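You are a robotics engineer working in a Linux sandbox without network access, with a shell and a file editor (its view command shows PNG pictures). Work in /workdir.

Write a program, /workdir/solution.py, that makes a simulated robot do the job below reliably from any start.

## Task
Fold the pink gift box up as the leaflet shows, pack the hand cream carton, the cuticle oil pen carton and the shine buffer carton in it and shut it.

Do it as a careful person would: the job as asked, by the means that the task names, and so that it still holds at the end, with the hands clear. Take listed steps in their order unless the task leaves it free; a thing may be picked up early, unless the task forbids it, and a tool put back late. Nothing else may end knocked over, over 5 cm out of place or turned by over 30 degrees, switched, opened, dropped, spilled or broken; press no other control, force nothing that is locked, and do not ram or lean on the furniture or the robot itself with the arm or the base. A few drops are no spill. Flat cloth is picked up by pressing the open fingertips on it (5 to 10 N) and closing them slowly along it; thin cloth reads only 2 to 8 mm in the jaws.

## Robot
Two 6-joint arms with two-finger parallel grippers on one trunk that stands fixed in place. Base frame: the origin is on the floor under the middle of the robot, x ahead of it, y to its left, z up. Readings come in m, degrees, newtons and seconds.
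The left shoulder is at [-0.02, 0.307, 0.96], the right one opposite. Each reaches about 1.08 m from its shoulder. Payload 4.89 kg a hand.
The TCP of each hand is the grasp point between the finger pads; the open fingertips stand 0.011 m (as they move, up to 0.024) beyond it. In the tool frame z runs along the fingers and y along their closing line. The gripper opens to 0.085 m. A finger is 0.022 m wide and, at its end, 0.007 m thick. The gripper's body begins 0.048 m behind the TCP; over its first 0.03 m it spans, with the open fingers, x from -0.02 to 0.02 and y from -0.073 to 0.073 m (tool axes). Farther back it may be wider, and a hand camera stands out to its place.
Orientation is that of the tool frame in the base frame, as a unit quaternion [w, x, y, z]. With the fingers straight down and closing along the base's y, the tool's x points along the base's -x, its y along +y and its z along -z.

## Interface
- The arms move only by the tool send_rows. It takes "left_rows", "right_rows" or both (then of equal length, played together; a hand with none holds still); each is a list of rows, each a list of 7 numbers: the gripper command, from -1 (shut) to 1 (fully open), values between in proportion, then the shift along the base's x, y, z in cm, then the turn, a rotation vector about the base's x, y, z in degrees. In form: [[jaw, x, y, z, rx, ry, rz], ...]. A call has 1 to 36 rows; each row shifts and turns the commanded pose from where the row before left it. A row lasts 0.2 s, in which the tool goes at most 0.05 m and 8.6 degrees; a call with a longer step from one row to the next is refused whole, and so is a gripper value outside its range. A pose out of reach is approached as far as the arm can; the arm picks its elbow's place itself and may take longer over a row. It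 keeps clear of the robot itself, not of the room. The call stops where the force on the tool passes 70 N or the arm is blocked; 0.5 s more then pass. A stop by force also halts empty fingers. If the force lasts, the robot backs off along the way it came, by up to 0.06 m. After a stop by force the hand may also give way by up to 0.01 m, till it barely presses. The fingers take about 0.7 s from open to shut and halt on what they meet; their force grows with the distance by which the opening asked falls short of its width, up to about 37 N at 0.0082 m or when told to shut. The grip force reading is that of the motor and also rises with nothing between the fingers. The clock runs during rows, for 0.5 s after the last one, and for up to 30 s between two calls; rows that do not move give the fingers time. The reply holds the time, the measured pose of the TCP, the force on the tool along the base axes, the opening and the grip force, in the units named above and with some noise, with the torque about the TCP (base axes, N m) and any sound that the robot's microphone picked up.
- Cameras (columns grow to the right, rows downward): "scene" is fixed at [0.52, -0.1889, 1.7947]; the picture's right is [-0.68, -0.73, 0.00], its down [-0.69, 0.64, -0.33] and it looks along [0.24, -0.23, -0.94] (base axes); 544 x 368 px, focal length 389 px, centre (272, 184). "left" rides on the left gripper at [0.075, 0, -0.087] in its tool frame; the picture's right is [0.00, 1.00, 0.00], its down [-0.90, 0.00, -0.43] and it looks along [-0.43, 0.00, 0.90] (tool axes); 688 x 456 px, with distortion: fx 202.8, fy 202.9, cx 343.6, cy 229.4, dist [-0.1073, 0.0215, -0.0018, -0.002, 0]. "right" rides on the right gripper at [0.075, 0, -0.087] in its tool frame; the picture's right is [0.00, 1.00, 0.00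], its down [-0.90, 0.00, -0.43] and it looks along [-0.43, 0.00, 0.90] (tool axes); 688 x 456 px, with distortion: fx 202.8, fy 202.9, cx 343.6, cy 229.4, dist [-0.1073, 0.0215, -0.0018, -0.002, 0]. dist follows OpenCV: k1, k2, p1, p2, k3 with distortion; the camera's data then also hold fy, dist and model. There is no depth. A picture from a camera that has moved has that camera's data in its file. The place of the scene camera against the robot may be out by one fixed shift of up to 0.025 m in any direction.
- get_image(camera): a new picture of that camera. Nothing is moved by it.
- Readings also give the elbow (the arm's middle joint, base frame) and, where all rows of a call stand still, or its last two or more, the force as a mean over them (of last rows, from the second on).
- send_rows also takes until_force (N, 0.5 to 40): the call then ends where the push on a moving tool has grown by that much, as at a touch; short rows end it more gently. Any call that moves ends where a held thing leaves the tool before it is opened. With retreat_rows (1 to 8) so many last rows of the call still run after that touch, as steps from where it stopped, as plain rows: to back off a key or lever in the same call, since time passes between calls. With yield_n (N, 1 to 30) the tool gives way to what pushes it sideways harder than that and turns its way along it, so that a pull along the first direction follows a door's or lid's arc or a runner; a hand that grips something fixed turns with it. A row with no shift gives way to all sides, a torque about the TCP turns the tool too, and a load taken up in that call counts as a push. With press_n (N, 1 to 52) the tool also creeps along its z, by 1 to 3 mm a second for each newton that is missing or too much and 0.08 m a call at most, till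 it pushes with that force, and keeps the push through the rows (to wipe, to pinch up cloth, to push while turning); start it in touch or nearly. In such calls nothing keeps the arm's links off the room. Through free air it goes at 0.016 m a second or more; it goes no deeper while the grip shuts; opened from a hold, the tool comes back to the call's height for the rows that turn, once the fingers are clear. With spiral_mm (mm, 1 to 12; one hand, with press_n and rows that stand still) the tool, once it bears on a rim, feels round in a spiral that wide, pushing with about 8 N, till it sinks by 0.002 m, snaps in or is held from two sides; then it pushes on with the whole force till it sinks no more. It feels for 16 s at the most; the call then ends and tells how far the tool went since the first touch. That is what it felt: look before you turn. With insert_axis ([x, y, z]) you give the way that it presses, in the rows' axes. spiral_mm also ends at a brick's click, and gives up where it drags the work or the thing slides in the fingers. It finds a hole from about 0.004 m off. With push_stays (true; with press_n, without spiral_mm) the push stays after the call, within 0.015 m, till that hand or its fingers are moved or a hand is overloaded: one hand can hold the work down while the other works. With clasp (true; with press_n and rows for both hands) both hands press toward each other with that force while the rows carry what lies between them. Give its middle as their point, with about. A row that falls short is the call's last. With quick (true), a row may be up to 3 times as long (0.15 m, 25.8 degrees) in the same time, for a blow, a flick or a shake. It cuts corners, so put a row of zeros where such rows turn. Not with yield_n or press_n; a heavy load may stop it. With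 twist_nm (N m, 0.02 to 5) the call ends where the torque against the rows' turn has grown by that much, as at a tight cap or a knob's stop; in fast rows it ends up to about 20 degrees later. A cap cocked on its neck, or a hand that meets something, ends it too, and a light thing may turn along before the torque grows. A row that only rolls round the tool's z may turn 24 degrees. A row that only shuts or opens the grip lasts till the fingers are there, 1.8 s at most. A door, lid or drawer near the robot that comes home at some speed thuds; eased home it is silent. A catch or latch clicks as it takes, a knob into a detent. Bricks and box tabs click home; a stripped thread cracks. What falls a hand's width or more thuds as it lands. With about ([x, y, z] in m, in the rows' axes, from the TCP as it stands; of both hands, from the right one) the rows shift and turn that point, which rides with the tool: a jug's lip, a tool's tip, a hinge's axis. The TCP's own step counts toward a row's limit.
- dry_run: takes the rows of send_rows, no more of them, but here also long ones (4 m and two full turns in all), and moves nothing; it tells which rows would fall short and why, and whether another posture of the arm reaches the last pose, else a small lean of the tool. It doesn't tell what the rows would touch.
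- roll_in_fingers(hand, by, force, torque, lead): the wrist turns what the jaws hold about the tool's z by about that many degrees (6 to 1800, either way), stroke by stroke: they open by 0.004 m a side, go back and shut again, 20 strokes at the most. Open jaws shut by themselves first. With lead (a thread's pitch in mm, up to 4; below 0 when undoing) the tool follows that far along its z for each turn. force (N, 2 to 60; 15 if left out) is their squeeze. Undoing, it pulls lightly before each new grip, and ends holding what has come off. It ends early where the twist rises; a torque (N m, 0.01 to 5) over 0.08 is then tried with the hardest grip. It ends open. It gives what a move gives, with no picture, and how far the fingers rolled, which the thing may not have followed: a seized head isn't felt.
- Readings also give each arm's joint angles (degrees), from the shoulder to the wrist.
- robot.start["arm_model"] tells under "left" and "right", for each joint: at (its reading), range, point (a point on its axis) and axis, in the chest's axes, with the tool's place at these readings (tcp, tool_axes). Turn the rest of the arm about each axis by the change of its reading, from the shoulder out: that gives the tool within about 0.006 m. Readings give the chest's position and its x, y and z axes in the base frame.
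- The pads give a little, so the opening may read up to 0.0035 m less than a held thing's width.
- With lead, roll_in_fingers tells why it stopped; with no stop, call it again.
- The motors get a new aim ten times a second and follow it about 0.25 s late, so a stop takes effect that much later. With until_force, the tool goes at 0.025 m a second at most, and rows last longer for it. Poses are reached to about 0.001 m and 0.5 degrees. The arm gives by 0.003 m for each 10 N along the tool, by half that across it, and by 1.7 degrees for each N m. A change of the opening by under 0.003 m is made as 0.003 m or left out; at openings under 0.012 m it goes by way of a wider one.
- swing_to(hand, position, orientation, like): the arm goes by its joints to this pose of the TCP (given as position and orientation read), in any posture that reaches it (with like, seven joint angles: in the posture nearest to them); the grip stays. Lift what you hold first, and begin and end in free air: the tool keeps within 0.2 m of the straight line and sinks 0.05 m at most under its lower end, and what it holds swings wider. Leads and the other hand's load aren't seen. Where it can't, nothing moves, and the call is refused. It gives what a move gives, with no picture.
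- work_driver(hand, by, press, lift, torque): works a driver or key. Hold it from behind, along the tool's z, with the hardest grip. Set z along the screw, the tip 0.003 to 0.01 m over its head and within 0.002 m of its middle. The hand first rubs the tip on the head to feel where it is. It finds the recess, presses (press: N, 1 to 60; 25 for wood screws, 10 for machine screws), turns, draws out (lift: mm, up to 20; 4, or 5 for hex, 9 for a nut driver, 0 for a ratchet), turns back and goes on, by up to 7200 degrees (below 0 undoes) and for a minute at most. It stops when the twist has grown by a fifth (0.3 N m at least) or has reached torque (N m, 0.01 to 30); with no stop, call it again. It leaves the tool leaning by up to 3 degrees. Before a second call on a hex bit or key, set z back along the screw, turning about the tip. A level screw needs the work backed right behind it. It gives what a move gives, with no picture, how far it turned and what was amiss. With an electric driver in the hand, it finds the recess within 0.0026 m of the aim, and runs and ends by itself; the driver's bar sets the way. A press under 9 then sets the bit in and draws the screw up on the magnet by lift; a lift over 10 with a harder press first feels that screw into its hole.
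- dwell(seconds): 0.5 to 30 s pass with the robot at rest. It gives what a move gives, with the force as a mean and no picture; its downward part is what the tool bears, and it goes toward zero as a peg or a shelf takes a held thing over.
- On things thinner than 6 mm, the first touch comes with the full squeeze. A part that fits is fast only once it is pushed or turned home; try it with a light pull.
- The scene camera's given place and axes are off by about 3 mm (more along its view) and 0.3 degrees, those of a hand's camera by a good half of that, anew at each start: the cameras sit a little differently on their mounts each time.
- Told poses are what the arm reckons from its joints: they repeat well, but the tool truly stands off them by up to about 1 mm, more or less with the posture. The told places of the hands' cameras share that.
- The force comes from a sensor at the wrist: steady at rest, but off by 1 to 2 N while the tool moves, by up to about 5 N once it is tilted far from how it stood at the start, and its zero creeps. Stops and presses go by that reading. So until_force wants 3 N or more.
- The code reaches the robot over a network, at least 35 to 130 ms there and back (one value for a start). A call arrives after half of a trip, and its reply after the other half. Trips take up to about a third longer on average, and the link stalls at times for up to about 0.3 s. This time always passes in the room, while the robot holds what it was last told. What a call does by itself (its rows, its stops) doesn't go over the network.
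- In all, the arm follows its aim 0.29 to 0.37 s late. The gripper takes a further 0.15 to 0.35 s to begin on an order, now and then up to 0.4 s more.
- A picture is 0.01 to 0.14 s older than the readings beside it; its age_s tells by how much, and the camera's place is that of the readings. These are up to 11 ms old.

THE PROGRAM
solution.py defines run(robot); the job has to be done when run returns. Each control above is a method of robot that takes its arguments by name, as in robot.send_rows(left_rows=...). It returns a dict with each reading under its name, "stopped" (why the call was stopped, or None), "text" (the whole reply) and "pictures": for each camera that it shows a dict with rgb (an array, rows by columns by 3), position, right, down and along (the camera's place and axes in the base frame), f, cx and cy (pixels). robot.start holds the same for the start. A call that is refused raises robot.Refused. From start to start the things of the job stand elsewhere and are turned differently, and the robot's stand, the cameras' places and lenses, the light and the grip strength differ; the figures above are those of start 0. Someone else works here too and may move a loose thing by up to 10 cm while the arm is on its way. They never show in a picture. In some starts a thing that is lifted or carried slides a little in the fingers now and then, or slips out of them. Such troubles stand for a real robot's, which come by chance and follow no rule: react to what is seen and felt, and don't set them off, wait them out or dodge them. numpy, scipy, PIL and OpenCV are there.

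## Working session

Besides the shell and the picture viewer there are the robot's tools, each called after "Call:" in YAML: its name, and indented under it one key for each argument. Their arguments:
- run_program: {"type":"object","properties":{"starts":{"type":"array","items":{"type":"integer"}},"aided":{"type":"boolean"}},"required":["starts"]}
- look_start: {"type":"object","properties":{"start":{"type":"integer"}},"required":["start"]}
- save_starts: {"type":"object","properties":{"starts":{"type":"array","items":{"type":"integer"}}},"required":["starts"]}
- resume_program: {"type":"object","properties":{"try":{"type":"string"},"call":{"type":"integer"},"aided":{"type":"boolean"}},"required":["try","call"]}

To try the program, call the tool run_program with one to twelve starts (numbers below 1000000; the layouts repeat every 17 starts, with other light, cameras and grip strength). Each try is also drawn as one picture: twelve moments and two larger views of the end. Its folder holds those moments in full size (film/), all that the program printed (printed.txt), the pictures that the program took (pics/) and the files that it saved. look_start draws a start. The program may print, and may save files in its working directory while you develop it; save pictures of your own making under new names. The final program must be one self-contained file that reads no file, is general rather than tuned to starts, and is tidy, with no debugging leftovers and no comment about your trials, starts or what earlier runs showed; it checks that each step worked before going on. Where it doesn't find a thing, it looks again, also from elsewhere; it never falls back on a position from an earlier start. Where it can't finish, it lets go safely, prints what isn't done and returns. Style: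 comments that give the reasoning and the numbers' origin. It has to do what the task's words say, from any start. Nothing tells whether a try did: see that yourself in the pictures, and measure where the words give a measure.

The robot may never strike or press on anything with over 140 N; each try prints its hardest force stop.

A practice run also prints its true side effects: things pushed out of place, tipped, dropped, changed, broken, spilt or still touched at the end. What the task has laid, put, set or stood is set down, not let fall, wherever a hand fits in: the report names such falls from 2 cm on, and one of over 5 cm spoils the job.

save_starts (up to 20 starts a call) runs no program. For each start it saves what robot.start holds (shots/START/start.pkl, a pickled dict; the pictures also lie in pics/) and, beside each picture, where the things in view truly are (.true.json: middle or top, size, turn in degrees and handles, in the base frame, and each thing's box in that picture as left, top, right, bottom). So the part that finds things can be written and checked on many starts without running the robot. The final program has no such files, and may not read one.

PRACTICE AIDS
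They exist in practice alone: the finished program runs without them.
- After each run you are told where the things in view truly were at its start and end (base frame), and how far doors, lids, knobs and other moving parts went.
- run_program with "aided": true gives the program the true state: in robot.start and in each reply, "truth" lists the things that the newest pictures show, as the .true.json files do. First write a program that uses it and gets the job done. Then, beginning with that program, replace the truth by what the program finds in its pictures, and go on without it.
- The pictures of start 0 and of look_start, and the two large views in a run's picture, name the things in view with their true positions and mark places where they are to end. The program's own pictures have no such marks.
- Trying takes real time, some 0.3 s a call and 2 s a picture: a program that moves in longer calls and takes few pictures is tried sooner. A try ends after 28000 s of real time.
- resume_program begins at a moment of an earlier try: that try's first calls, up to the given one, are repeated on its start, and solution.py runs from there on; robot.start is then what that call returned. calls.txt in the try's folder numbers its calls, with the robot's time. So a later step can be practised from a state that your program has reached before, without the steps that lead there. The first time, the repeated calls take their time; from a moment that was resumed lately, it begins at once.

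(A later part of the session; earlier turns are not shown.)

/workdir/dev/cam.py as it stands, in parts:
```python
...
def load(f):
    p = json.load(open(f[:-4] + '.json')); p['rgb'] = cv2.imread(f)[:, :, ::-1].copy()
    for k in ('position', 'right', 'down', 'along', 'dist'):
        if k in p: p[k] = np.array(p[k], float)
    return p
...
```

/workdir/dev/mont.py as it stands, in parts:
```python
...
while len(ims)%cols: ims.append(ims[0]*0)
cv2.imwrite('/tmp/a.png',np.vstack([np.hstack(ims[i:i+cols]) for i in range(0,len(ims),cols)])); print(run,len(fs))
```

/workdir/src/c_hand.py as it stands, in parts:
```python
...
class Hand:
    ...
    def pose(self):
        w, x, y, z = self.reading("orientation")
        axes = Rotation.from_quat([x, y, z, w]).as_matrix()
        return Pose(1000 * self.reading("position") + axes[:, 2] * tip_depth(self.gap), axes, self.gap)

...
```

Call:
run_program:
  starts: [102,104,106,109,111,112,115,117,118,122]

```text
start 102: the program ran to its end; ended at 907 s after 395 calls; force stops 0; side effects: none; picture: runs/052_start102/film.png
truly, at the start (base frame, m): pink gift box middle [0.798, -0.364, 0.759], turned -71.0 degrees; hand cream carton middle [0.699, -0.009, 0.767], turned -174.0 degrees; pink gift box inside top [0.802, -0.363, 0.761], turned -71.0 degrees; cuticle oil pen carton middle [0.779, -0.68, 0.766], turned -142.0 degrees; shine buffer carton middle [0.799, -0.8, 0.763], turned -168.0 degrees; pink gift box left inner wall middle [0.738, -0.189, 0.759], turned to -0.0 degrees (shut 90.0, open 0.0); pink gift box left wall top middle [0.749, -0.22, 0.759], turned to -0.0 degrees (shut 90.0, open 0.0); pink gift box left front ear middle [0.687, -0.289, 0.759], turned to -0.0 degrees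 (shut 90.0, open 0.0); pink gift box left outer wall middle [0.76, -0.252, 0.759], turned to -0.0 degrees (shut 90.0, open 0.0); pink gift box right front ear middle [0.757, -0.492, 0.759], turned to -0.0 degrees (shut 90.0, open 0.0); pink gift box left back ear middle [0.84, -0.237, 0.759], turned to 0.0 degrees (shut 90.0, open 0.0); pink gift box front wall middle [0.721, -0.391, 0.759], turned to 0.0 degrees (shut 90.0, open 0.0)
truly, at the end (base frame, m): pink gift box right wall top middle [0.732, -0.29, 0.821], turned to 84.3 degrees (shut 90.0, open 0.0); pink gift box left wall top middle [0.724, -0.12, 0.821], turned to 89.1 degrees (shut 90.0, open 0.0); gift board middle [0.847, -0.395, 0.754], turned -90.0 degrees; pink gift box right outer wall middle [0.732, -0.294, 0.79], turned to 89.6 degrees (shut 90.0, open 0.0); pink gift box right inner wall middle [0.732, -0.286, 0.792], turned to 95.0 degrees (shut 90.0, open 0.0); pink gift box right lid wing middle [0.733, -0.279, 0.796], turned to 97.0 degrees (shut 90.0, open 0.0); pink gift box left outer wall middle [0.724, -0.117, 0.79], turned to 89.5 degrees (shut 90.0, open 0.0); pink gift box left inner wall middle [0.725, -0.124, 0.791], turned to 90.2 degrees (shut 90.0, open 0.0); pink gift box left lid wing middle [0.726, -0.131, 0.796], turned to 98.2 degrees (shut 90.0, open 0.0); pink gift box lid middle [0.729, -0.205, 0.818], turned to 91.5 degrees (shut 90.0, open 0.0); pink gift box front wall middle [0.676, -0.207, 0.79], turned to 89.3 degrees (shut 90.0, open 0.0); pink gift box back wall middle [0.779, -0.203, 0.79], turned to 91.1 degrees (shut 90.0, open 0.0)
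truly, parts that move: pink gift box left inner wall turns from 90 (shut) to 0 (open) degrees: -0 at the start, -0 to 110.3 on the way, 90.2 at the end; pink gift box left wall top turns from 90 (shut) to 0 (open) degrees: -0 at the start, -0.2 to 90.1 on the way, 89.1 at the end; pink gift box left front ear turns from 90 (shut) to 0 (open) degrees: -0 at the start, -17.7 to 90 on the way, 89.5 at the end; pink gift box left outer wall turns from 90 (shut) to 0 (open) degrees: -0 at the start, -0.4 to 90.4 on the way, 89.5 at the end; pink gift box right front ear turns from 90 (shut) to 0 (open) degrees: -0 at the start, -17.7 to 90 on the way, 89.4 at the end; pink gift box left back ear turns from 90 (shut) to 0 (open) degrees: 0 at the start, -27.5 to 90 on the way, 89.4 at the end; pink gift box front wall turns from 90 (shut) to 0 (open) degrees: 0 at the start, -3.1 to 144.4 on the way, 89.3 at the end; pink gift box right outer wall turns from 90 (shut) to 0 (open) degrees: 0 at the start, 0 to 90.4 on the way, 89.6 at the end
lid 90.2
The box is folded, packed and shut.

start 104: the program ran to its end; ended at 939 s after 415 calls; force stops 0; side effects: none; picture: runs/052_start104/film.png
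truly, at the start (base frame, m): pink gift box middle [0.765, -0.3, 0.759], turned -90.0 degrees; hand cream carton middle [0.697, -0.027, 0.767], turned 90.0 degrees; pink gift box inside top [0.769, -0.3, 0.761], turned -90.0 degrees; cuticle oil pen carton middle [0.905, -0.545, 0.766], turned -176.0 degrees; shine buffer carton middle [0.868, -0.681, 0.766], turned 173.0 degrees; pink gift box right front ear middle [0.684, -0.407, 0.759], turned to -0.0 degrees (shut 90.0, open 0.0); pink gift box right inner wall middle [0.765, -0.486, 0.759], turned to -0.0 degrees (shut 90.0, open 0.0); pink gift box right wall top middle [0.765, -0.453, 0.759], turned to -0.0 degrees (shut 90.0, open 0.0); pink gift box right outer wall middle [0.765, -0.419, 0.759], turned to 0.0 degrees (shut 90.0, open 0.0); pink gift box left inner wall middle [0.765, -0.114, 0.759], turned to -0.0 degrees (shut 90.0, open 0.0); pink gift box left front ear middle [0.684, -0.193, 0.759], turned to -0.0 degrees (shut 90.0, open 0.0); pink gift box left wall top middle [0.765, -0.147, 0.759], turned to -0.0 degrees (shut 90.0, open 0.0); pink gift box front wall middle [0.683, -0.3, 0.759], turned to 0.0 degrees (shut 90.0, open 0.0); pink gift box left outer wall middle [0.765, -0.181, 0.759], turned to 0.0 degrees (shut 90.0, open 0.0)
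truly, at the end (base frame, m): pink gift box left wall top middle [0.726, -0.058, 0.821], turned to 82.0 degrees (shut 90.0, open 0.0); pink gift box right wall top middle [0.73, -0.229, 0.821], turned to 83.2 degrees (shut 90.0, open 0.0); pink gift box left outer wall middle [0.726, -0.055, 0.79], turned to 89.6 degrees (shut 90.0, open 0.0); pink gift box left inner wall middle [0.726, -0.062, 0.792], turned to 97.2 degrees (shut 90.0, open 0.0); pink gift box right outer wall middle [0.731, -0.232, 0.79], turned to 89.6 degrees (shut 90.0, open 0.0); pink gift box right inner wall middle [0.73, -0.225, 0.792], turned to 96.0 degrees (shut 90.0, open 0.0); pink gift box right lid wing middle [0.732, -0.218, 0.796], turned to 96.2 degrees (shut 90.0, open 0.0); gift board middle [0.846, -0.3, 0.754], turned -90.0 degrees; pink gift box lid middle [0.729, -0.143, 0.818], turned to 91.5 degrees (shut 90.0, open 0.0); pink gift box front wall middle [0.676, -0.145, 0.79], turned to 89.3 degrees (shut 90.0, open 0.0); pink gift box back wall middle [0.779, -0.142, 0.79], turned to 91.1 degrees (shut 90.0, open 0.0); gift box leaflet middle [1.192, -0.332, 0.883], turned -90.0 degrees
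truly, parts that move: pink gift box right front ear turns from 90 (shut) to 0 (open) degrees: -0 at the start, -19.1 to 89.9 on the way, 89.4 at the end; pink gift box right inner wall turns from 90 (shut) to 0 (open) degrees: -0 at the start, -0 to 107.5 on the way, 96 at the end; pink gift box right wall top turns from 90 (shut) to 0 (open) degrees: -0 at the start, -0 to 83.2 on the way, 83.2 at the end; pink gift box right outer wall turns from 90 (shut) to 0 (open) degrees: 0 at the start, 0 to 90.4 on the way, 89.6 at the end; pink gift box left inner wall turns from 90 (shut) to 0 (open) degrees: -0 at the start, -0 to 104.2 on the way, 97.2 at the end; pink gift box left front ear turns from 90 (shut) to 0 (open) degrees: -0 at the start, -19.1 to 90 on the way, 89.8 at the end; pink gift box left wall top turns from 90 (shut) to 0 (open) degrees: -0 at the start, -0.3 to 82.5 on the way, 82 at the end; pink gift box front wall turns from 90 (shut) to 0 (open) degrees: 0 at the start, -3 to 144.9 on the way, 89.3 at the end
Trying to pack the cuticle oil pen carton: the right hand did not get to its place: stopped in row 11 (right hand): the held thing left the tool; the commanded pose is now the measured one.
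lid 90.7
The box is folded, packed and shut.

start 106: the program ran to its end; ended at 965 s after 424 calls; force stops 0; side effects: none; picture: runs/052_start106/film.png
truly, at the start (base frame, m): pink gift box middle [0.786, -0.369, 0.759], turned -118.0 degrees; hand cream carton middle [0.661, -0.069, 0.767], turned 73.0 degrees; pink gift box inside top [0.79, -0.371, 0.761], turned -118.0 degrees; cuticle oil pen carton middle [0.679, -0.71, 0.766], turned -116.0 degrees; shine buffer carton middle [0.794, -0.724, 0.766], turned -140.0 degrees; pink gift box right front ear middle [0.665, -0.427, 0.759], turned to -0.0 degrees (shut 90.0, open 0.0); pink gift box right inner wall middle [0.7, -0.534, 0.759], turned to -0.0 degrees (shut 90.0, open 0.0); pink gift box right wall top middle [0.715, -0.504, 0.759], turned to -0.0 degrees (shut 90.0, open 0.0); pink gift box left front ear middle [0.765, -0.236, 0.759], turned to -0.0 degrees (shut 90.0, open 0.0); pink gift box right outer wall middle [0.731, -0.474, 0.759], turned to 0.0 degrees (shut 90.0, open 0.0); pink gift box front wall middle [0.714, -0.331, 0.759], turned to 0.0 degrees (shut 90.0, open 0.0); pink gift box right back ear middle [0.807, -0.502, 0.759], turned to 0.0 degrees (shut 90.0, open 0.0); pink gift box left wall top middle [0.857, -0.234, 0.759], turned to -0.0 degrees (shut 90.0, open 0.0); pink gift box left inner wall middle [0.872, -0.204, 0.759], turned to -0.0 degrees (shut 90.0, open 0.0); pink gift box left outer wall middle [0.841, -0.264, 0.759], turned to 0.0 degrees (shut 90.0, open 0.0)
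truly, at the end (base frame, m): pink gift box middle [0.736, -0.154, 0.759], turned -90.0 degrees; pink gift box right wall top middle [0.736, -0.239, 0.82], turned to 94.1 degrees (shut 90.0, open 0.0); pink gift box left wall top middle [0.735, -0.069, 0.821], turned to 80.7 degrees (shut 90.0, open 0.0); gift board middle [0.846, -0.35, 0.754], turned -90.0 degrees; pink gift box right outer wall middle [0.736, -0.242, 0.79], turned to 89.6 degrees (shut 90.0, open 0.0); pink gift box left outer wall middle [0.735, -0.065, 0.79], turned to 89.6 degrees (shut 90.0, open 0.0); pink gift box right lid wing middle [0.737, -0.228, 0.796], turned to 96.2 degrees (shut 90.0, open 0.0); pink gift box left inner wall middle [0.735, -0.072, 0.792], turned to 98.5 degrees (shut 90.0, open 0.0); pink gift box right inner wall middle [0.736, -0.235, 0.79], turned to 85.3 degrees (shut 90.0, open 0.0); pink gift box lid middle [0.736, -0.154, 0.818], turned to 91.5 degrees (shut 90.0, open 0.0); pink gift box front wall middle [0.684, -0.154, 0.79], turned to 89.2 degrees (shut 90.0, open 0.0); pink gift box tuck flap middle [0.687, -0.154, 0.789], turned to 88.1 degrees (shut 90.0, open 0.0); pink gift box back wall middle [0.786, -0.153, 0.79], turned to 91.1 degrees (shut 90.0, open 0.0); gift box leaflet middle [1.196, -0.408, 0.883], turned -96.0 degrees
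truly, parts that move: pink gift box right front ear turns from 90 (shut) to 0 (open) degrees: -0 at the start, -14.8 to 90 on the way, 89.4 at the end; pink gift box right inner wall turns from 90 (shut) to 0 (open) degrees: -0 at the start, -0 to 101.2 on the way, 85.3 at the end; pink gift box right wall top turns from 90 (shut) to 0 (open) degrees: -0 at the start, -0 to 94.8 on the way, 94.1 at the end; pink gift box left front ear turns from 90 (shut) to 0 (open) degrees: -0 at the start, -14.8 to 90 on the way, 90 at the end; pink gift box right outer wall turns from 90 (shut) to 0 (open) degrees: 0 at the start, 0 to 90.4 on the way, 89.6 at the end; pink gift box front wall turns from 90 (shut) to 0 (open) degrees: 0 at the start, -3.3 to 143.6 on the way, 89.2 at the end; pink gift box right back ear turns from 90 (shut) to 0 (open) degrees: 0 at the start, -27.8 to 90 on the way, 89.4 at the end; pink gift box left wall top turns from 90 (shut) to 0 (open) degrees: -0 at the start, -0.2 to 81.6 on the way, 80.7 at the end
lid 88.9
The box is folded, packed and shut.

start 109: the program ran to its end; ended at 949 s after 410 calls; force stops 0; side effects: none; picture: runs/052_start109/film.png
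truly, at the start (base frame, m): pink gift box middle [0.794, -0.209, 0.759], turned -133.0 degrees; hand cream carton middle [0.684, 0.059, 0.767], turned 123.0 degrees; pink gift box inside top [0.797, -0.211, 0.761], turned -133.0 degrees; cuticle oil pen carton middle [0.71, -0.63, 0.766], turned 178.0 degrees; shine buffer carton middle [0.853, -0.658, 0.766], turned 98.0 degrees; pink gift box left front ear middle [0.809, -0.075, 0.759], turned to -0.0 degrees (shut 90.0, open 0.0); pink gift box front wall middle [0.734, -0.153, 0.759], turned to 0.0 degrees (shut 90.0, open 0.0); pink gift box right front ear middle [0.662, -0.232, 0.759], turned to -0.0 degrees (shut 90.0, open 0.0); pink gift box right inner wall middle [0.667, -0.344, 0.759], turned to -0.0 degrees (shut 90.0, open 0.0); pink gift box left outer wall middle [0.875, -0.122, 0.759], turned to 0.0 degrees (shut 90.0, open 0.0); pink gift box left wall top middle [0.899, -0.097, 0.759], turned to -0.0 degrees (shut 90.0, open 0.0); pink gift box left inner wall middle [0.921, -0.073, 0.759], turned to -0.0 degrees (shut 90.0, open 0.0); pink gift box right wall top middle [0.689, -0.32, 0.759], turned to -0.0 degrees (shut 90.0, open 0.0); pink gift box right outer wall middle [0.712, -0.295, 0.759], turned to 0.0 degrees (shut 90.0, open 0.0); pink gift box left back ear middle [0.926, -0.186, 0.759], turned to 0.0 degrees (shut 90.0, open 0.0); pink gift box right back ear middle [0.779, -0.342, 0.759], turned to 0.0 degrees (shut 90.0, open 0.0)
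truly, at the end (base frame, m): pink gift box middle [0.731, -0.13, 0.759], turned -88.0 degrees; pink gift box left wall top middle [0.729, -0.045, 0.821], turned to 84.1 degrees (shut 90.0, open 0.0); pink gift box right wall top middle [0.734, -0.215, 0.821], turned to 84.0 degrees (shut 90.0, open 0.0); pink gift box left outer wall middle [0.729, -0.041, 0.79], turned to 89.6 degrees (shut 90.0, open 0.0); pink gift box left lid wing middle [0.731, -0.055, 0.796], turned to 95.4 degrees (shut 90.0, open 0.0); pink gift box left inner wall middle [0.729, -0.048, 0.792], turned to 95.1 degrees (shut 90.0, open 0.0); gift board middle [0.844, -0.294, 0.754], turned -91.0 degrees; pink gift box right outer wall middle [0.734, -0.218, 0.79], turned to 89.6 degrees (shut 90.0, open 0.0); pink gift box right inner wall middle [0.734, -0.211, 0.792], turned to 95.2 degrees (shut 90.0, open 0.0); pink gift box right lid wing middle [0.735, -0.203, 0.796], turned to 98.5 degrees (shut 90.0, open 0.0); pink gift box lid middle [0.732, -0.13, 0.818], turned to 91.5 degrees (shut 90.0, open 0.0); pink gift box front wall middle [0.68, -0.131, 0.79], turned to 89.3 degrees (shut 90.0, open 0.0); pink gift box back wall middle [0.782, -0.128, 0.79], turned to 91.1 degrees (shut 90.0, open 0.0); gift box leaflet middle [1.186, -0.311, 0.883], turned -88.0 degrees
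truly, parts that move: pink gift box left front ear turns from 90 (shut) to 0 (open) degrees: -0 at the start, -16.8 to 90 on the way, 89.5 at the end; pink gift box front wall turns from 90 (shut) to 0 (open) degrees: 0 at the start, -3 to 144 on the way, 89.3 at the end; pink gift box right front ear turns from 90 (shut) to 0 (open) degrees: -0 at the start, -16.8 to 90 on the way, 89.4 at the end; pink gift box right inner wall turns from 90 (shut) to 0 (open) degrees: -0 at the start, -0 to 109.8 on the way, 95.2 at the end; pink gift box left outer wall turns from 90 (shut) to 0 (open) degrees: 0 at the start, 0 to 90.4 on the way, 89.6 at the end; pink gift box left wall top turns from 90 (shut) to 0 (open) degrees: -0 at the start, -0.3 to 85.3 on the way, 84.1 at the end; pink gift box left inner wall turns from 90 (shut) to 0 (open) degrees: -0 at the start, -0 to 110.5 on the way, 95.1 at the end; pink gift box right wall top turns from 90 (shut) to 0 (open) degrees: -0 at the start, -0 to 85.2 on the way, 84 at the end
lid 89.1
The box is folded, packed and shut.

start 111: the program ran to its end; ended at 915 s after 392 calls; force stops 0; side effects: none; picture: runs/052_start111/film.png
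truly, at the start (base frame, m): pink gift box middle [0.766, -0.31, 0.759], turned -91.0 degrees; hand cream carton middle [0.727, -0.039, 0.767], turned -146.0 degrees; pink gift box inside top [0.77, -0.31, 0.761], turned -91.0 degrees; cuticle oil pen carton middle [0.751, -0.577, 0.766], turned -26.0 degrees; shine buffer carton middle [0.866, -0.678, 0.766], turned 147.0 degrees; pink gift box right front ear middle [0.683, -0.416, 0.759], turned to -0.0 degrees (shut 90.0, open 0.0); pink gift box front wall middle [0.684, -0.308, 0.759], turned to 0.0 degrees (shut 90.0, open 0.0); pink gift box left front ear middle [0.687, -0.201, 0.759], turned to -0.0 degrees (shut 90.0, open 0.0); pink gift box right wall top middle [0.763, -0.463, 0.759], turned to -0.0 degrees (shut 90.0, open 0.0); pink gift box right inner wall middle [0.762, -0.496, 0.759], turned to -0.0 degrees (shut 90.0, open 0.0); pink gift box right outer wall middle [0.763, -0.429, 0.759], turned to 0.0 degrees (shut 90.0, open 0.0)
truly, at the end (base frame, m): pink gift box right wall top middle [0.735, -0.236, 0.821], turned to 84.1 degrees (shut 90.0, open 0.0); pink gift box left wall top middle [0.724, -0.065, 0.821], turned to 86.3 degrees (shut 90.0, open 0.0); pink gift box right outer wall middle [0.736, -0.239, 0.79], turned to 89.6 degrees (shut 90.0, open 0.0); pink gift box right inner wall middle [0.735, -0.232, 0.792], turned to 95.2 degrees (shut 90.0, open 0.0); pink gift box right lid wing middle [0.736, -0.225, 0.796], turned to 96.3 degrees (shut 90.0, open 0.0); pink gift box left outer wall middle [0.724, -0.062, 0.79], turned to 89.6 degrees (shut 90.0, open 0.0); gift board middle [0.847, -0.312, 0.754], turned -91.0 degrees; pink gift box left inner wall middle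 [0.724, -0.069, 0.791], turned to 93.0 degrees (shut 90.0, open 0.0); pink gift box left lid wing middle [0.726, -0.076, 0.796], turned to 96.2 degrees (shut 90.0, open 0.0); pink gift box lid middle [0.73, -0.15, 0.818], turned to 91.5 degrees (shut 90.0, open 0.0); pink gift box front wall middle [0.678, -0.154, 0.79], turned to 89.3 degrees (shut 90.0, open 0.0); pink gift box back wall middle [0.781, -0.147, 0.79], turned to 91.1 degrees (shut 90.0, open 0.0)
truly, parts that move: pink gift box right front ear turns from 90 (shut) to 0 (open) degrees: -0 at the start, -20.6 to 90 on the way, 89.4 at the end; pink gift box front wall turns from 90 (shut) to 0 (open) degrees: 0 at the start, -2.8 to 145.5 on the way, 89.3 at the end; pink gift box left front ear turns from 90 (shut) to 0 (open) degrees: -0 at the start, -20.6 to 90 on the way, 89.5 at the end; pink gift box right wall top turns from 90 (shut) to 0 (open) degrees: -0 at the start, -0 to 84.1 on the way, 84.1 at the end; pink gift box right inner wall turns from 90 (shut) to 0 (open) degrees: -0 at the start, -0 to 103.1 on the way, 95.2 at the end; pink gift box right outer wall turns from 90 (shut) to 0 (open) degrees: 0 at the start, 0 to 90.4 on the way, 89.6 at the end; pink gift box right back ear turns from 90 (shut) to 0 (open) degrees: 0 at the start, -26.8 to 90 on the way, 89.5 at the end; pink gift box back wall turns from 90 (shut) to 0 (open) degrees: -0 at the start, -0.3 to 147.4 on the way, 91.1 at the end
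lid 89.6
The box is folded, packed and shut.

start 112: the program ran to its end; ended at 928 s after 412 calls; force stops 0; side effects: none; picture: runs/052_start112/film.png
truly, at the start (base frame, m): pink gift box middle [0.735, -0.215, 0.759], turned -91.0 degrees; hand cream carton middle [0.786, 0.14, 0.767], turned 76.0 degrees; pink gift box inside top [0.739, -0.215, 0.761], turned -91.0 degrees; cuticle oil pen carton middle [0.742, -0.612, 0.766], turned 35.0 degrees; shine buffer carton middle [0.876, -0.611, 0.766], turned -82.0 degrees; pink gift box left inner wall middle [0.737, -0.029, 0.759], turned to -0.0 degrees (shut 90.0, open 0.0); pink gift box left wall top middle [0.737, -0.062, 0.759], turned to -0.0 degrees (shut 90.0, open 0.0); pink gift box left front ear middle [0.655, -0.106, 0.759], turned to -0.0 degrees (shut 90.0, open 0.0); pink gift box left outer wall middle [0.736, -0.096, 0.759], turned to 0.0 degrees (shut 90.0, open 0.0); pink gift box left back ear middle [0.816, -0.108, 0.759], turned to 0.0 degrees (shut 90.0, open 0.0); pink gift box right front ear middle [0.653, -0.321, 0.759], turned to -0.0 degrees (shut 90.0, open 0.0); pink gift box front wall middle [0.653, -0.214, 0.759], turned to 0.0 degrees (shut 90.0, open 0.0); pink gift box right inner wall middle [0.732, -0.401, 0.759], turned to -0.0 degrees (shut 90.0, open 0.0); pink gift box right wall top middle [0.733, -0.368, 0.759], turned to -0.0 degrees (shut 90.0, open 0.0); pink gift box right outer wall middle [0.733, -0.334, 0.759], turned to 0.0 degrees (shut 90.0, open 0.0); pink gift box left lid wing middle [0.898, -0.118, 0.759], turned to 0.0 degrees (shut 90.0, open 0.0)
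truly, at the end (base frame, m): pink gift box right wall top middle [0.737, -0.232, 0.821], turned to 80.2 degrees (shut 90.0, open 0.0); pink gift box left wall top middle [0.73, -0.062, 0.821], turned to 84.2 degrees (shut 90.0, open 0.0); pink gift box right outer wall middle [0.738, -0.236, 0.79], turned to 89.6 degrees (shut 90.0, open 0.0); pink gift box left outer wall middle [0.73, -0.059, 0.79], turned to 89.6 degrees (shut 90.0, open 0.0); pink gift box right inner wall middle [0.737, -0.229, 0.792], turned to 99.0 degrees (shut 90.0, open 0.0); pink gift box right lid wing middle [0.738, -0.222, 0.796], turned to 96.8 degrees (shut 90.0, open 0.0); pink gift box left inner wall middle [0.73, -0.066, 0.792], turned to 95.0 degrees (shut 90.0, open 0.0); gift board middle [0.845, -0.248, 0.754], turned -90.0 degrees; pink gift box lid middle [0.734, -0.147, 0.818], turned to 91.5 degrees (shut 90.0, open 0.0); pink gift box front wall middle [0.682, -0.15, 0.79], turned to 89.3 degrees (shut 90.0, open 0.0); pink gift box tuck flap middle [0.685, -0.149, 0.789], turned to 88.1 degrees (shut 90.0, open 0.0); pink gift box back wall middle [0.785, -0.145, 0.79], turned to 91.1 degrees (shut 90.0, open 0.0)
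truly, parts that move: pink gift box left inner wall turns from 90 (shut) to 0 (open) degrees: -0 at the start, -0 to 110.6 on the way, 95 at the end; pink gift box left wall top turns from 90 (shut) to 0 (open) degrees: -0 at the start, -0.3 to 85.4 on the way, 84.2 at the end; pink gift box left front ear turns from 90 (shut) to 0 (open) degrees: -0 at the start, -14.3 to 89.9 on the way, 89.6 at the end; pink gift box left outer wall turns from 90 (shut) to 0 (open) degrees: 0 at the start, 0 to 90.4 on the way, 89.6 at the end; pink gift box left back ear turns from 90 (shut) to 0 (open) degrees: 0 at the start, -25.9 to 90 on the way, 89.5 at the end; pink gift box right front ear turns from 90 (shut) to 0 (open) degrees: -0 at the start, -14.3 to 90 on the way, 89.5 at the end; pink gift box front wall turns from 90 (shut) to 0 (open) degrees: 0 at the start, -3.1 to 143.3 on the way, 89.3 at the end; pink gift box right inner wall turns from 90 (shut) to 0 (open) degrees: -0 at the start, -0 to 100.4 on the way, 99 at the end
Trying to move the hand cream carton aside: the left hand did not get to its place: stopped in row 5 (left hand): the held thing left the tool; the commanded pose is now the measured one.
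Trying to pack the cuticle oil pen carton: the right hand did not get to its place: stopped in row 9 (right hand): the held thing left the tool; the commanded pose is now the measured one.
lid 89.1
The box is folded, packed and shut.

start 115: the program ran to its end; ended at 947 s after 400 calls; force stops 0; side effects: none; picture: runs/052_start115/film.png
truly, at the start (base frame, m): pink gift box middle [0.809, -0.313, 0.759], turned -89.0 degrees; hand cream carton middle [0.836, 0.038, 0.767], turned -27.0 degrees; pink gift box inside top [0.813, -0.313, 0.761], turned -89.0 degrees; cuticle oil pen carton middle [0.855, -0.587, 0.766], turned 173.0 degrees; shine buffer carton middle [0.975, -0.558, 0.766], turned -138.0 degrees; pink gift box right front ear middle [0.73, -0.422, 0.759], turned to -0.0 degrees (shut 90.0, open 0.0)
truly, at the end (base frame, m): pink gift box left wall top middle [0.764, -0.061, 0.821], turned to 85.3 degrees (shut 90.0, open 0.0); pink gift box right wall top middle [0.77, -0.231, 0.821], turned to 83.0 degrees (shut 90.0, open 0.0); pink gift box left outer wall middle [0.764, -0.058, 0.79], turned to 89.6 degrees (shut 90.0, open 0.0); pink gift box right outer wall middle [0.77, -0.235, 0.79], turned to 89.6 degrees (shut 90.0, open 0.0); pink gift box left inner wall middle [0.764, -0.065, 0.791], turned to 94.0 degrees (shut 90.0, open 0.0); pink gift box left lid wing middle [0.766, -0.072, 0.796], turned to 96.6 degrees (shut 90.0, open 0.0); gift board middle [0.891, -0.312, 0.754], turned -89.0 degrees; pink gift box right inner wall middle [0.769, -0.228, 0.792], turned to 96.2 degrees (shut 90.0, open 0.0); pink gift box right lid wing middle [0.771, -0.221, 0.796], turned to 96.8 degrees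 (shut 90.0, open 0.0); pink gift box lid middle [0.767, -0.146, 0.818], turned to 91.5 degrees (shut 90.0, open 0.0); pink gift box front wall middle [0.715, -0.148, 0.79], turned to 89.3 degrees (shut 90.0, open 0.0); pink gift box back wall middle [0.818, -0.145, 0.79], turned to 91.1 degrees (shut 90.0, open 0.0)
truly, parts that move: pink gift box right front ear turns from 90 (shut) to 0 (open) degrees: -0 at the start, -17.3 to 90 on the way, 89.4 at the end; pink gift box right outer wall turns from 90 (shut) to 0 (open) degrees: 0 at the start, 0 to 90.4 on the way, 89.6 at the end; pink gift box right back ear turns from 90 (shut) to 0 (open) degrees: 0 at the start, -27.8 to 90 on the way, 89.5 at the end; pink gift box right wall top turns from 90 (shut) to 0 (open) degrees: -0 at the start, -0 to 92.3 on the way, 83 at the end; pink gift box back wall turns from 90 (shut) to 0 (open) degrees: -0 at the start, -0.5 to 147.9 on the way, 91.1 at the end; pink gift box right inner wall turns from 90 (shut) to 0 (open) degrees: -0 at the start, -0 to 109.9 on the way, 96.2 at the end; pink gift box front wall turns from 90 (shut) to 0 (open) degrees: 0 at the start, -3.2 to 144.2 on the way, 89.3 at the end; pink gift box right lid wing turns from 90 (shut) to 0 (open) degrees: 0 at the start, 0 to 171.7 on the way, 96.8 at the end
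lid 88.5
The box is folded, packed and shut.

start 117: the program ran to its end; ended at 923 s after 414 calls; force stops 0; side effects: none; picture: runs/052_start117/film.png
truly, at the start (base frame, m): pink gift box middle [0.763, -0.264, 0.759], turned -91.0 degrees; hand cream carton middle [0.846, 0.059, 0.767], turned 28.0 degrees; pink gift box inside top [0.767, -0.264, 0.761], turned -91.0 degrees; cuticle oil pen carton middle [0.89, -0.652, 0.766], turned -177.0 degrees; shine buffer carton middle [0.912, -0.568, 0.766], turned 97.0 degrees; pink gift box right front ear middle [0.68, -0.37, 0.759], turned to -0.0 degrees (shut 90.0, open 0.0); pink gift box left front ear middle [0.685, -0.155, 0.759], turned to -0.0 degrees (shut 90.0, open 0.0); pink gift box front wall middle [0.682, -0.262, 0.759], turned to 0.0 degrees (shut 90.0, open 0.0); pink gift box left inner wall middle [0.768, -0.079, 0.759], turned to -0.0 degrees (shut 90.0, open 0.0); pink gift box left wall top middle [0.767, -0.112, 0.759], turned to -0.0 degrees (shut 90.0, open 0.0); pink gift box right inner wall middle [0.759, -0.45, 0.759], turned to -0.0 degrees (shut 90.0, open 0.0); pink gift box right wall top middle [0.76, -0.417, 0.759], turned to -0.0 degrees (shut 90.0, open 0.0); pink gift box left outer wall middle [0.766, -0.145, 0.759], turned to 0.0 degrees (shut 90.0, open 0.0); pink gift box right outer wall middle [0.76, -0.383, 0.759], turned to 0.0 degrees (shut 90.0, open 0.0)
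truly, at the end (base frame, m): pink gift box right wall top middle [0.738, -0.233, 0.821], turned to 81.4 degrees (shut 90.0, open 0.0); pink gift box left wall top middle [0.733, -0.062, 0.821], turned to 82.4 degrees (shut 90.0, open 0.0); pink gift box right outer wall middle [0.739, -0.236, 0.79], turned to 89.6 degrees (shut 90.0, open 0.0); pink gift box right inner wall middle [0.738, -0.229, 0.792], turned to 97.8 degrees (shut 90.0, open 0.0); pink gift box right lid wing middle [0.74, -0.221, 0.796], turned to 97.4 degrees (shut 90.0, open 0.0); pink gift box left outer wall middle [0.733, -0.059, 0.79], turned to 89.6 degrees (shut 90.0, open 0.0); pink gift box left inner wall middle [0.734, -0.066, 0.792], turned to 96.9 degrees (shut 90.0, open 0.0); gift board middle [0.845, -0.266, 0.754], turned -91.0 degrees; pink gift box lid middle [0.736, -0.147, 0.818], turned to 91.5 degrees (shut 90.0, open 0.0); pink gift box front wall middle [0.684, -0.149, 0.79], turned to 89.3 degrees (shut 90.0, open 0.0); pink gift box tuck flap middle [0.687, -0.149, 0.789], turned to 88.1 degrees (shut 90.0, open 0.0); pink gift box back wall middle [0.787, -0.146, 0.79], turned to 91.1 degrees (shut 90.0, open 0.0)
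truly, parts that move: pink gift box right front ear turns from 90 (shut) to 0 (open) degrees: -0 at the start, -19.9 to 90 on the way, 89.5 at the end; pink gift box left front ear turns from 90 (shut) to 0 (open) degrees: -0 at the start, -19.9 to 90 on the way, 89.9 at the end; pink gift box front wall turns from 90 (shut) to 0 (open) degrees: 0 at the start, -3.1 to 145.2 on the way, 89.3 at the end; pink gift box left inner wall turns from 90 (shut) to 0 (open) degrees: -0 at the start, -0 to 109 on the way, 96.9 at the end; pink gift box left wall top turns from 90 (shut) to 0 (open) degrees: -0 at the start, -0.3 to 83.1 on the way, 82.4 at the end; pink gift box right inner wall turns from 90 (shut) to 0 (open) degrees: -0 at the start, -0 to 110.5 on the way, 97.8 at the end; pink gift box right wall top turns from 90 (shut) to 0 (open) degrees: -0 at the start, -0 to 89.5 on the way, 81.4 at the end; pink gift box left outer wall turns from 90 (shut) to 0 (open) degrees: 0 at the start, 0 to 90.4 on the way, 89.6 at the end
lid 88.4
The box is folded, packed and shut.

start 118: the program ran to its end; ended at 1023 s after 455 calls; force stops 0; side effects: none; picture: runs/052_start118/film.png
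truly, at the start (base frame, m): pink gift box middle [0.825, -0.271, 0.759], turned 21.0 degrees; hand cream carton middle [0.711, 0.099, 0.766], turned 143.0 degrees; pink gift box inside top [0.823, -0.268, 0.761], turned 21.0 degrees; cuticle oil pen carton middle [0.849, -0.711, 0.761], turned -4.0 degrees; shine buffer carton middle [0.719, -0.571, 0.766], turned 120.0 degrees; pink gift box left inner wall middle [0.652, -0.339, 0.759], turned to -0.0 degrees (shut 90.0, open 0.0); pink gift box left wall top middle [0.683, -0.327, 0.759], turned to -0.0 degrees (shut 90.0, open 0.0); pink gift box left front ear middle [0.754, -0.386, 0.759], turned to -0.0 degrees (shut 90.0, open 0.0); pink gift box left lid wing middle [0.673, -0.156, 0.759], turned to 0.0 degrees (shut 90.0, open 0.0); pink gift box left outer wall middle [0.714, -0.315, 0.759], turned to -0.0 degrees (shut 90.0, open 0.0); pink gift box tuck flap middle [0.738, -0.049, 0.759], turned to -0.0 degrees (shut 90.0, open 0.0)
truly, at the end (base frame, m): pink gift box left wall top middle [0.719, -0.053, 0.821], turned to 85.8 degrees (shut 90.0, open 0.0); pink gift box right wall top middle [0.731, -0.223, 0.821], turned to 80.7 degrees (shut 90.0, open 0.0); pink gift box left outer wall middle [0.719, -0.049, 0.79], turned to 89.6 degrees (shut 90.0, open 0.0); pink gift box left inner wall middle [0.719, -0.057, 0.791], turned to 93.5 degrees (shut 90.0, open 0.0); pink gift box left lid wing middle [0.721, -0.064, 0.796], turned to 97.5 degrees (shut 90.0, open 0.0); pink gift box right outer wall middle [0.731, -0.226, 0.79], turned to 89.6 degrees (shut 90.0, open 0.0); gift board middle [0.846, -0.3, 0.754], turned -90.0 degrees; pink gift box right inner wall middle [0.731, -0.219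, 0.792], turned to 98.5 degrees (shut 90.0, open 0.0); pink gift box right lid wing middle [0.731, -0.212, 0.796], turned to 97.2 degrees (shut 90.0, open 0.0); pink gift box lid middle [0.725, -0.138, 0.818], turned to 91.5 degrees (shut 90.0, open 0.0); pink gift box front wall middle [0.673, -0.141, 0.79], turned to 89.3 degrees (shut 90.0, open 0.0); pink gift box back wall middle [0.776, -0.134, 0.79], turned to 91.1 degrees (shut 90.0, open 0.0); gift box leaflet middle [1.188, -0.37, 0.883], turned -95.0 degrees
truly, parts that move: pink gift box left inner wall turns from 90 (shut) to 0 (open) degrees: -0 at the start, -0.8 to 109.7 on the way, 93.5 at the end; pink gift box left wall top turns from 90 (shut) to 0 (open) degrees: -0 at the start, -0.5 to 86.7 on the way, 85.8 at the end; pink gift box left front ear turns from 90 (shut) to 0 (open) degrees: -0 at the start, -14.8 to 90 on the way, 89.5 at the end; pink gift box left lid wing turns from 90 (shut) to 0 (open) degrees: 0 at the start, 0 to 171.2 on the way, 97.5 at the end; pink gift box left outer wall turns from 90 (shut) to 0 (open) degrees: -0 at the start, -0 to 90.4 on the way, 89.6 at the end; pink gift box tuck flap turns from 90 (shut) to 0 (open) degrees: -0 at the start, -0 to 102 on the way, 88.1 at the end; pink gift box front wall turns from 90 (shut) to 0 (open) degrees: 0 at the start, -2.9 to 143.5 on the way, 89.3 at the end; pink gift box left back ear turns from 90 (shut) to 0 (open) degrees: 0 at the start, -28.7 to 90 on the way, 89.4 at the end
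Trying to pack the hand cream carton: the left hand did not get to its place: stopped in row 10 (left hand): the held thing left the tool; the commanded pose is now the measured one.
Trying to pack the hand cream carton: the left hand did not get to its place: stopped in row 11 (left hand): the held thing left the tool; the commanded pose is now the measured one.
lid 88.9
The box is folded, packed and shut.

start 122: the program ran to its end; ended at 882 s after 374 calls; force stops 0; side effects: none; picture: runs/052_start122/film.png
truly, at the start (base frame, m): pink gift box middle [0.762, -0.229, 0.759], turned -106.0 degrees; hand cream carton middle [0.828, 0.108, 0.767], turned 171.0 degrees; pink gift box inside top [0.766, -0.23, 0.761], turned -106.0 degrees; cuticle oil pen carton middle [0.751, -0.678, 0.765], turned -97.0 degrees; shine buffer carton middle [0.69, -0.533, 0.766], turned 168.0 degrees; pink gift box left front ear middle [0.715, -0.103, 0.759], turned to -0.0 degrees (shut 90.0, open 0.0); pink gift box right front ear middle [0.654, -0.31, 0.759], turned to -0.0 degrees (shut 90.0, open 0.0); pink gift box front wall middle [0.684, -0.206, 0.759], turned to 0.0 degrees (shut 90.0, open 0.0); pink gift box left inner wall middle [0.815, -0.051, 0.759], turned to -0.0 degrees (shut 90.0, open 0.0); pink gift box right inner wall middle [0.71, -0.407, 0.759], turned to -0.0 degrees (shut 90.0, open 0.0); pink gift box left wall top middle [0.805, -0.083, 0.759], turned to -0.0 degrees (shut 90.0, open 0.0); pink gift box left outer wall middle [0.796, -0.115, 0.759], turned to 0.0 degrees (shut 90.0, open 0.0); pink gift box right wall top middle [0.719, -0.376, 0.759], turned to -0.0 degrees (shut 90.0, open 0.0); pink gift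 box right outer wall middle [0.728, -0.343, 0.759], turned to 0.0 degrees (shut 90.0, open 0.0)
truly, at the end (base frame, m): pink gift box left wall top middle [0.723, -0.054, 0.821], turned to 85.1 degrees (shut 90.0, open 0.0); pink gift box right wall top middle [0.722, -0.225, 0.821], turned to 80.6 degrees (shut 90.0, open 0.0); pink gift box left outer wall middle [0.723, -0.051, 0.79], turned to 89.6 degrees (shut 90.0, open 0.0); pink gift box left inner wall middle [0.723, -0.058, 0.791], turned to 94.2 degrees (shut 90.0, open 0.0); pink gift box left lid wing middle [0.724, -0.065, 0.796], turned to 97.7 degrees (shut 90.0, open 0.0); pink gift box right outer wall middle [0.722, -0.228, 0.79], turned to 89.6 degrees (shut 90.0, open 0.0); pink gift box right inner wall middle [0.722, -0.221, 0.792], turned to 98.7 degrees (shut 90.0, open 0.0); pink gift box right lid wing middle [0.723, -0.214, 0.796], turned to 97.1 degrees (shut 90.0, open 0.0); gift board middle [0.851, -0.274, 0.754], turned -92.0 degrees; pink gift box lid middle [0.723, -0.139, 0.818], turned to 91.5 degrees (shut 90.0, open 0.0); pink gift box front wall middle [0.67, -0.139, 0.79], turned to 89.3 degrees (shut 90.0, open 0.0); pink gift box tuck flap middle [0.673, -0.139, 0.789], turned to 88.1 degrees (shut 90.0, open 0.0); pink gift box back wall middle [0.773, -0.14, 0.79], turned to 91.1 degrees (shut 90.0, open 0.0)
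truly, parts that move: pink gift box left front ear turns from 90 (shut) to 0 (open) degrees: -0 at the start, -21.3 to 90 on the way, 89.4 at the end; pink gift box right front ear turns from 90 (shut) to 0 (open) degrees: -0 at the start, -21.3 to 90 on the way, 89.5 at the end; pink gift box front wall turns from 90 (shut) to 0 (open) degrees: 0 at the start, -2.8 to 145.7 on the way, 89.3 at the end; pink gift box left inner wall turns from 90 (shut) to 0 (open) degrees: -0 at the start, -0 to 109.2 on the way, 94.2 at the end; pink gift box right inner wall turns from 90 (shut) to 0 (open) degrees: -0 at the start, -0 to 100.1 on the way, 98.7 at the end; pink gift box left wall top turns from 90 (shut) to 0 (open) degrees: -0 at the start, -0.3 to 86.1 on the way, 85.1 at the end; pink gift box left outer wall turns from 90 (shut) to 0 (open) degrees: 0 at the start, 0 to 90.4 on the way, 89.6 at the end; pink gift box right wall top turns from 90 (shut) to 0 (open) degrees: -0 at the start, -0 to 83.7 on the way, 80.6 at the end
lid 88.9
The box is folded, packed and shut.
```

```bash
cd /workdir; for s in 104 112 118; do echo == $s; grep -nE "holds|inhand|stop|Trying|put|found|heard" runs/052_start$s/log.txt | cut -c1-170 | tail -48; done; ls runs/052_start104/pics | tail -12
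```

```text
== 104
6:found hand  [-123.  -19.] 0.94
7:found cutic [396. 191.] 0.99
8:found shine [528. 153.] 0.96
9: holds 29.1/25.5 12.2N
10: holds 29.1/25.5 11.9N
11:  stop 9 (left hand): the force on the tool changed by as #43
12:found hand  [-430.   22.] 0.95
19:  stop 16 (right hand): the force on the tool changed by  #113
28:  stop 17 (left hand): the held thing left the tool; the  #206
29:  heard click #210
32:  heard click #230
36:  stop 20 (left hand): the held thing left the tool; the  #246
40:found hand  [-431.   22.] 0.94
41: holds 29.1/25.5 12.6N
42: holds 29.1/25.5 12.5N
43: inhand hand  [-1.2  0.1  0. ] 0.94
44: holds 29.1/25.5 12.8N
45:put hand  {'hand ': 30.1}
47:found cutic [396. 192.] 0.99
48: holds 21.6/17.5 12.4N
49: holds 21.6/17.5 12.2N
50:  stop 11 (right hand): the held thing left the tool; the #323
51:Trying to pack the cuticle oil pen carton: the right hand did not get to its place: stopped in row 11 (right hand): the held thing left the tool; the commanded pose is
53:found cutic [199.  -9.] 0.94
54: holds 21.6/17.5 12.4N
55: holds 21.6/17.5 12.2N
56: inhand cutic [-0.3  0.1  0. ] 0.73
57: holds 21.6/17.5 12.6N
58:put cutic {'hand ': 30.0, 'cutic': 22.6}
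60:found shine [529. 154.] 0.97
61: holds 27.6/23.5 12.5N
62: holds 27.6/23.5 12.5N
63: inhand shine [ 0.7 -0.6  0. ] 0.48
64: holds 27.6/23.5 12.1N
65:put shine {'hand ': 30.0, 'cutic': 22.0, 'shine': 28.6}
== 112
6:found hand  [-293.   76.] 0.95
7:found cutic [463.  28.] 0.99
8:found shine [449. 162.] 0.97
9: holds 29.2/25.5 9.8N
10:  stop 5 (left hand): the held thing left the tool; the c #39
11:Trying to move the hand cream carton aside: the left hand did not get to its place: stopped in row 5 (left hand): the held thing left the tool; the commanded pose is n
12:  stop 8 (left hand): the force on the tool changed by as #40
13:found hand  [-292.   75.] 0.95
14: holds 29.2/25.5 9.5N
15: holds 29.2/25.5 9.0N
16:found hand  [-429.   23.] 0.90
23:  stop 13 (right hand): the force on the tool changed by  #119
32:  heard click #214
35:  heard click #232
42:found hand  [-428.   23.] 0.89
43: holds 29.2/25.5 10.4N
44: holds 29.2/25.5 10.0N
45: inhand hand  [-2.  -0.3  0. ] 0.94
46: holds 29.2/25.5 10.3N
47:put hand  {'hand ': 30.2}
49:found cutic [463.  28.] 0.99
50: holds 21.6/17.5 11.6N
51: holds 21.6/17.5 11.6N
52:  stop 9 (right hand): the held thing left the tool; the  #321
53:Trying to pack the cuticle oil pen carton: the right hand did not get to its place: stopped in row 9 (right hand): the held thing left the tool; the commanded pose is 
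55:found cutic [347.  19.] 0.99
56: holds 21.6/17.5 13.1N
57: holds 21.6/17.5 13.0N
58: inhand cutic [1. 0. 0.] 0.71
59: holds 21.6/17.5 12.5N
60:put cutic {'hand ': 30.0, 'cutic': 22.6}
62:found shine [450. 162.] 0.97
63: holds 27.6/23.5 10.3N
64: holds 27.6/23.5 10.3N
65: inhand shine [ 0.5 -3.4  0. ] 0.49
66: holds 27.6/23.5 10.3N
67:put shine {'hand ': 30.0, 'cutic': 22.0, 'shine': 28.6}
== 118
6:found hand  [-259.   -1.] 0.89
7:found cutic [554. 133.] 0.87
8:found shine [421.   4.] 0.99
9: holds 30.0/25.5 19.6N
10: holds 30.0/25.5 18.9N
11:found hand  [-430.   19.] 0.94
19:  stop 15 (right hand): the force on the tool changed by  #134
28:  heard click #230
31:  heard click #248
38:found hand  [-430.   19.] 0.94
39: holds 28.9/25.5 16.7N
40: holds 28.9/25.5 16.9N
41:  stop 10 (left hand): the held thing left the tool; the  #308
42:Trying to pack the hand cream carton: the left hand did not get to its place: stopped in row 10 (left hand): the held thing left the tool; the commanded pose is now th
44:found hand  [-222.  -30.] 0.88
45: holds 28.9/25.5 17.1N
46: holds 28.9/25.5 17.6N
47:  stop 11 (left hand): the held thing left the tool; the  #331
48:Trying to pack the hand cream carton: the left hand did not get to its place: stopped in row 11 (left hand): the held thing left the tool; the commanded pose is now th
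50:found hand  [-217.  -33.] 0.88
51: holds 28.9/25.5 15.6N
52: holds 28.9/25.5 15.9N
53: inhand hand  [-1.8 -0.   0. ] 0.90
54: holds 28.9/25.5 15.8N
55:put hand  {'hand ': 29.9}
57:found cutic [555. 132.] 0.86
58: holds 17.5/17.5 0.0N
59: holds 16.3/12.5 19.4N
60: holds 16.3/12.5 19.9N
61: inhand cutic [ 0.7 -0.1  0. ] 0.90
62: holds 16.3/12.5 19.7N
63:put cutic {'hand ': 30.0, 'cutic': 17.3}
65:found shine [421.   5.] 0.99
66: holds 27.4/23.5 18.0N
67: holds 27.4/23.5 18.2N
68: inhand shine [ 1.7 -2.5  0. ] 0.53
69: holds 27.4/23.5 17.9N
70:  stop 12 (right hand): the force on the tool changed by  #420
71:put shine {'hand ': 30.0, 'cutic': 17.0, 'shine': 28.4}
435_right.json
435_right.png
436_left.json
436_left.png
447_right.json
447_right.png
460_right.json
460_right.png
461_left.json
461_left.png
463_right.json
463_right.png
```

```bash
cd /workdir && sed -n 319,327p runs/052_start104/calls.txt | cut -c1-330; echo; sed -n 304,311p runs/052_start118/calls.txt | cut -c1-330; echo;  sed -n 327,334p runs/052_start118/calls.txt | cut -c1-330; echo; sed -n 36,42p runs/052_start112/calls.txt | cut -c1-330; sed -n 319,324p runs/052_start112/calls.txt | cut -c1-330; ls runs/052_start118/pics | grep png | tail -42 | tr '\n' ' '; ls runs/052_start118
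```

```text
319 748.2 s send_rows
320 749.5 s send_rows
321 751.2 s send_rows
322 754.1 s send_rows
323 756.8 s send_rows
324 759.9 s send_rows
325 762.4 s send_rows
326 763.7 s send_rows
327 765.2 s send_rows

304 738.2 s send_rows
305 740.4 s send_rows
306 742.1 s send_rows
307 744.6 s send_rows
308 747.1 s send_rows
309 750.1 s send_rows
310 753.0 s send_rows
311 754.3 s send_rows

327 776.1 s send_rows
328 778.3 s send_rows
329 780.0 s send_rows
330 782.4 s send_rows
331 785.1 s send_rows
332 788.2 s send_rows
333 791.1 s send_rows
334 792.5 s send_rows

36 51.7 s send_rows
37 54.0 s send_rows
38 55.3 s send_rows
39 57.1 s send_rows
40 59.2 s send_rows
41 60.7 s send_rows
42 62.2 s send_rows
319 747.7 s send_rows
320 749.4 s send_rows
321 751.8 s send_rows
322 754.1 s send_rows
323 755.3 s send_rows
324 756.8 s send_rows
338_scene.png 339_right.png 340_left.png 343_left.png 345_left.png 358_right.png 361_right.png 362_left.png 363_scene.png 366_left.png 368_left.png 381_right.png 384_right.png 385_left.png 386_scene.png 389_left.png 391_left.png 398_left.png 406_right.png 413_right.png 416_right.png 417_left.png 418_scene.png 421_right.png 423_right.png 431_right.png 438_right.png 444_right.png 448_right.png 449_left.png 450_scene.png 451_right.png 454_right.png 456_right.png 463_right.png 470_right.png 473_right.png 474_left.png 485_right.png 498_right.png 499_left.png 501_right.png calls.txt
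film
film.png
log.txt
look009.pkl
look018.pkl
look030.pkl
look054.pkl
look066.pkl
look078.pkl
look090.pkl
look102.pkl
look114.pkl
look131.pkl
look140.pkl
look155.pkl
look163.pkl
look168.pkl
look179.pkl
look193.pkl
look202.pkl
look217.pkl
look236.pkl
look254.pkl
look259.pkl
look269.pkl
look282.pkl
look294.pkl
look319.pkl
look342.pkl
look373.pkl
look404.pkl
look429.pkl
look439.pkl
look452.pkl
pics
printed.txt
solution.py
states.txt
```

```bash
cd /workdir && cat > dev2/peek.py <<'E'
"""peek.py RUN : montage of the last look into the box (top) and the skim view of the shut box (bottom) -> /tmp/a.png"""
import sys,glob,json,cv2,numpy as np
tiles=[]
for d in sorted(glob.glob('/workdir/runs/%s_start*'%sys.argv[1]),key=lambda d:int(d.split('start')[1])):
    js=sorted(glob.glob(d+'/pics/*_right.json'),key=lambda f:int(f.split('/')[-1].split('_')[0]))
    P=[(f,json.load(open(f))) for f in js]
    def pos(j): return np.array(j.get('position') or j.get('camera',{}).get('position'))
    peek=[f for f,j in P if abs(pos(j)[2]-(0.7595+0.125+0.024+0.087))<0.004 and pos(j)[1]>-0.26]
    a=cv2.imread(peek[-1][:-4]+'png')[130:290,230:460]; b=cv2.imread(js[-1][:-4]+'png')[90:310,190:506]
    a=cv2.resize(a,(368,256),interpolation=cv2.INTER_CUBIC); b=cv2.resize(b,(368,256),interpolation=cv2.INTER_CUBIC)
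    cv2.putText(a,d.split('start')[1],(4,20),0,0.7,(0,0,255),2)
    tiles.append(np.vstack([a,b]) if len(sys.argv)>2 else a)
while len(tiles)%4: tiles.append(0*tiles[0])
cv2.imwrite('/tmp/a.png',np.vstack([np.hstack(tiles[i:i+4]) for i in range(0,len(tiles),4)]))
E
cat runs/052_start118/pics/473_right.json | head -c 500; python3 dev2/peek.py 052
```

```text
{"position": [0.7105, -0.391, 1.1113], "right": [-0.0038, 1.0, 0.0055], "down": [0.9055, 0.0011, 0.4244], "along": [0.4244, 0.0065, -0.9055], "f": 202.8, "cx": 343.6, "cy": 229.4, "fy": 202.9, "dist": [-0.1073, 0.0215, -0.0018, -0.002, 0], "model": "radial", "age_s": 0.098}
```

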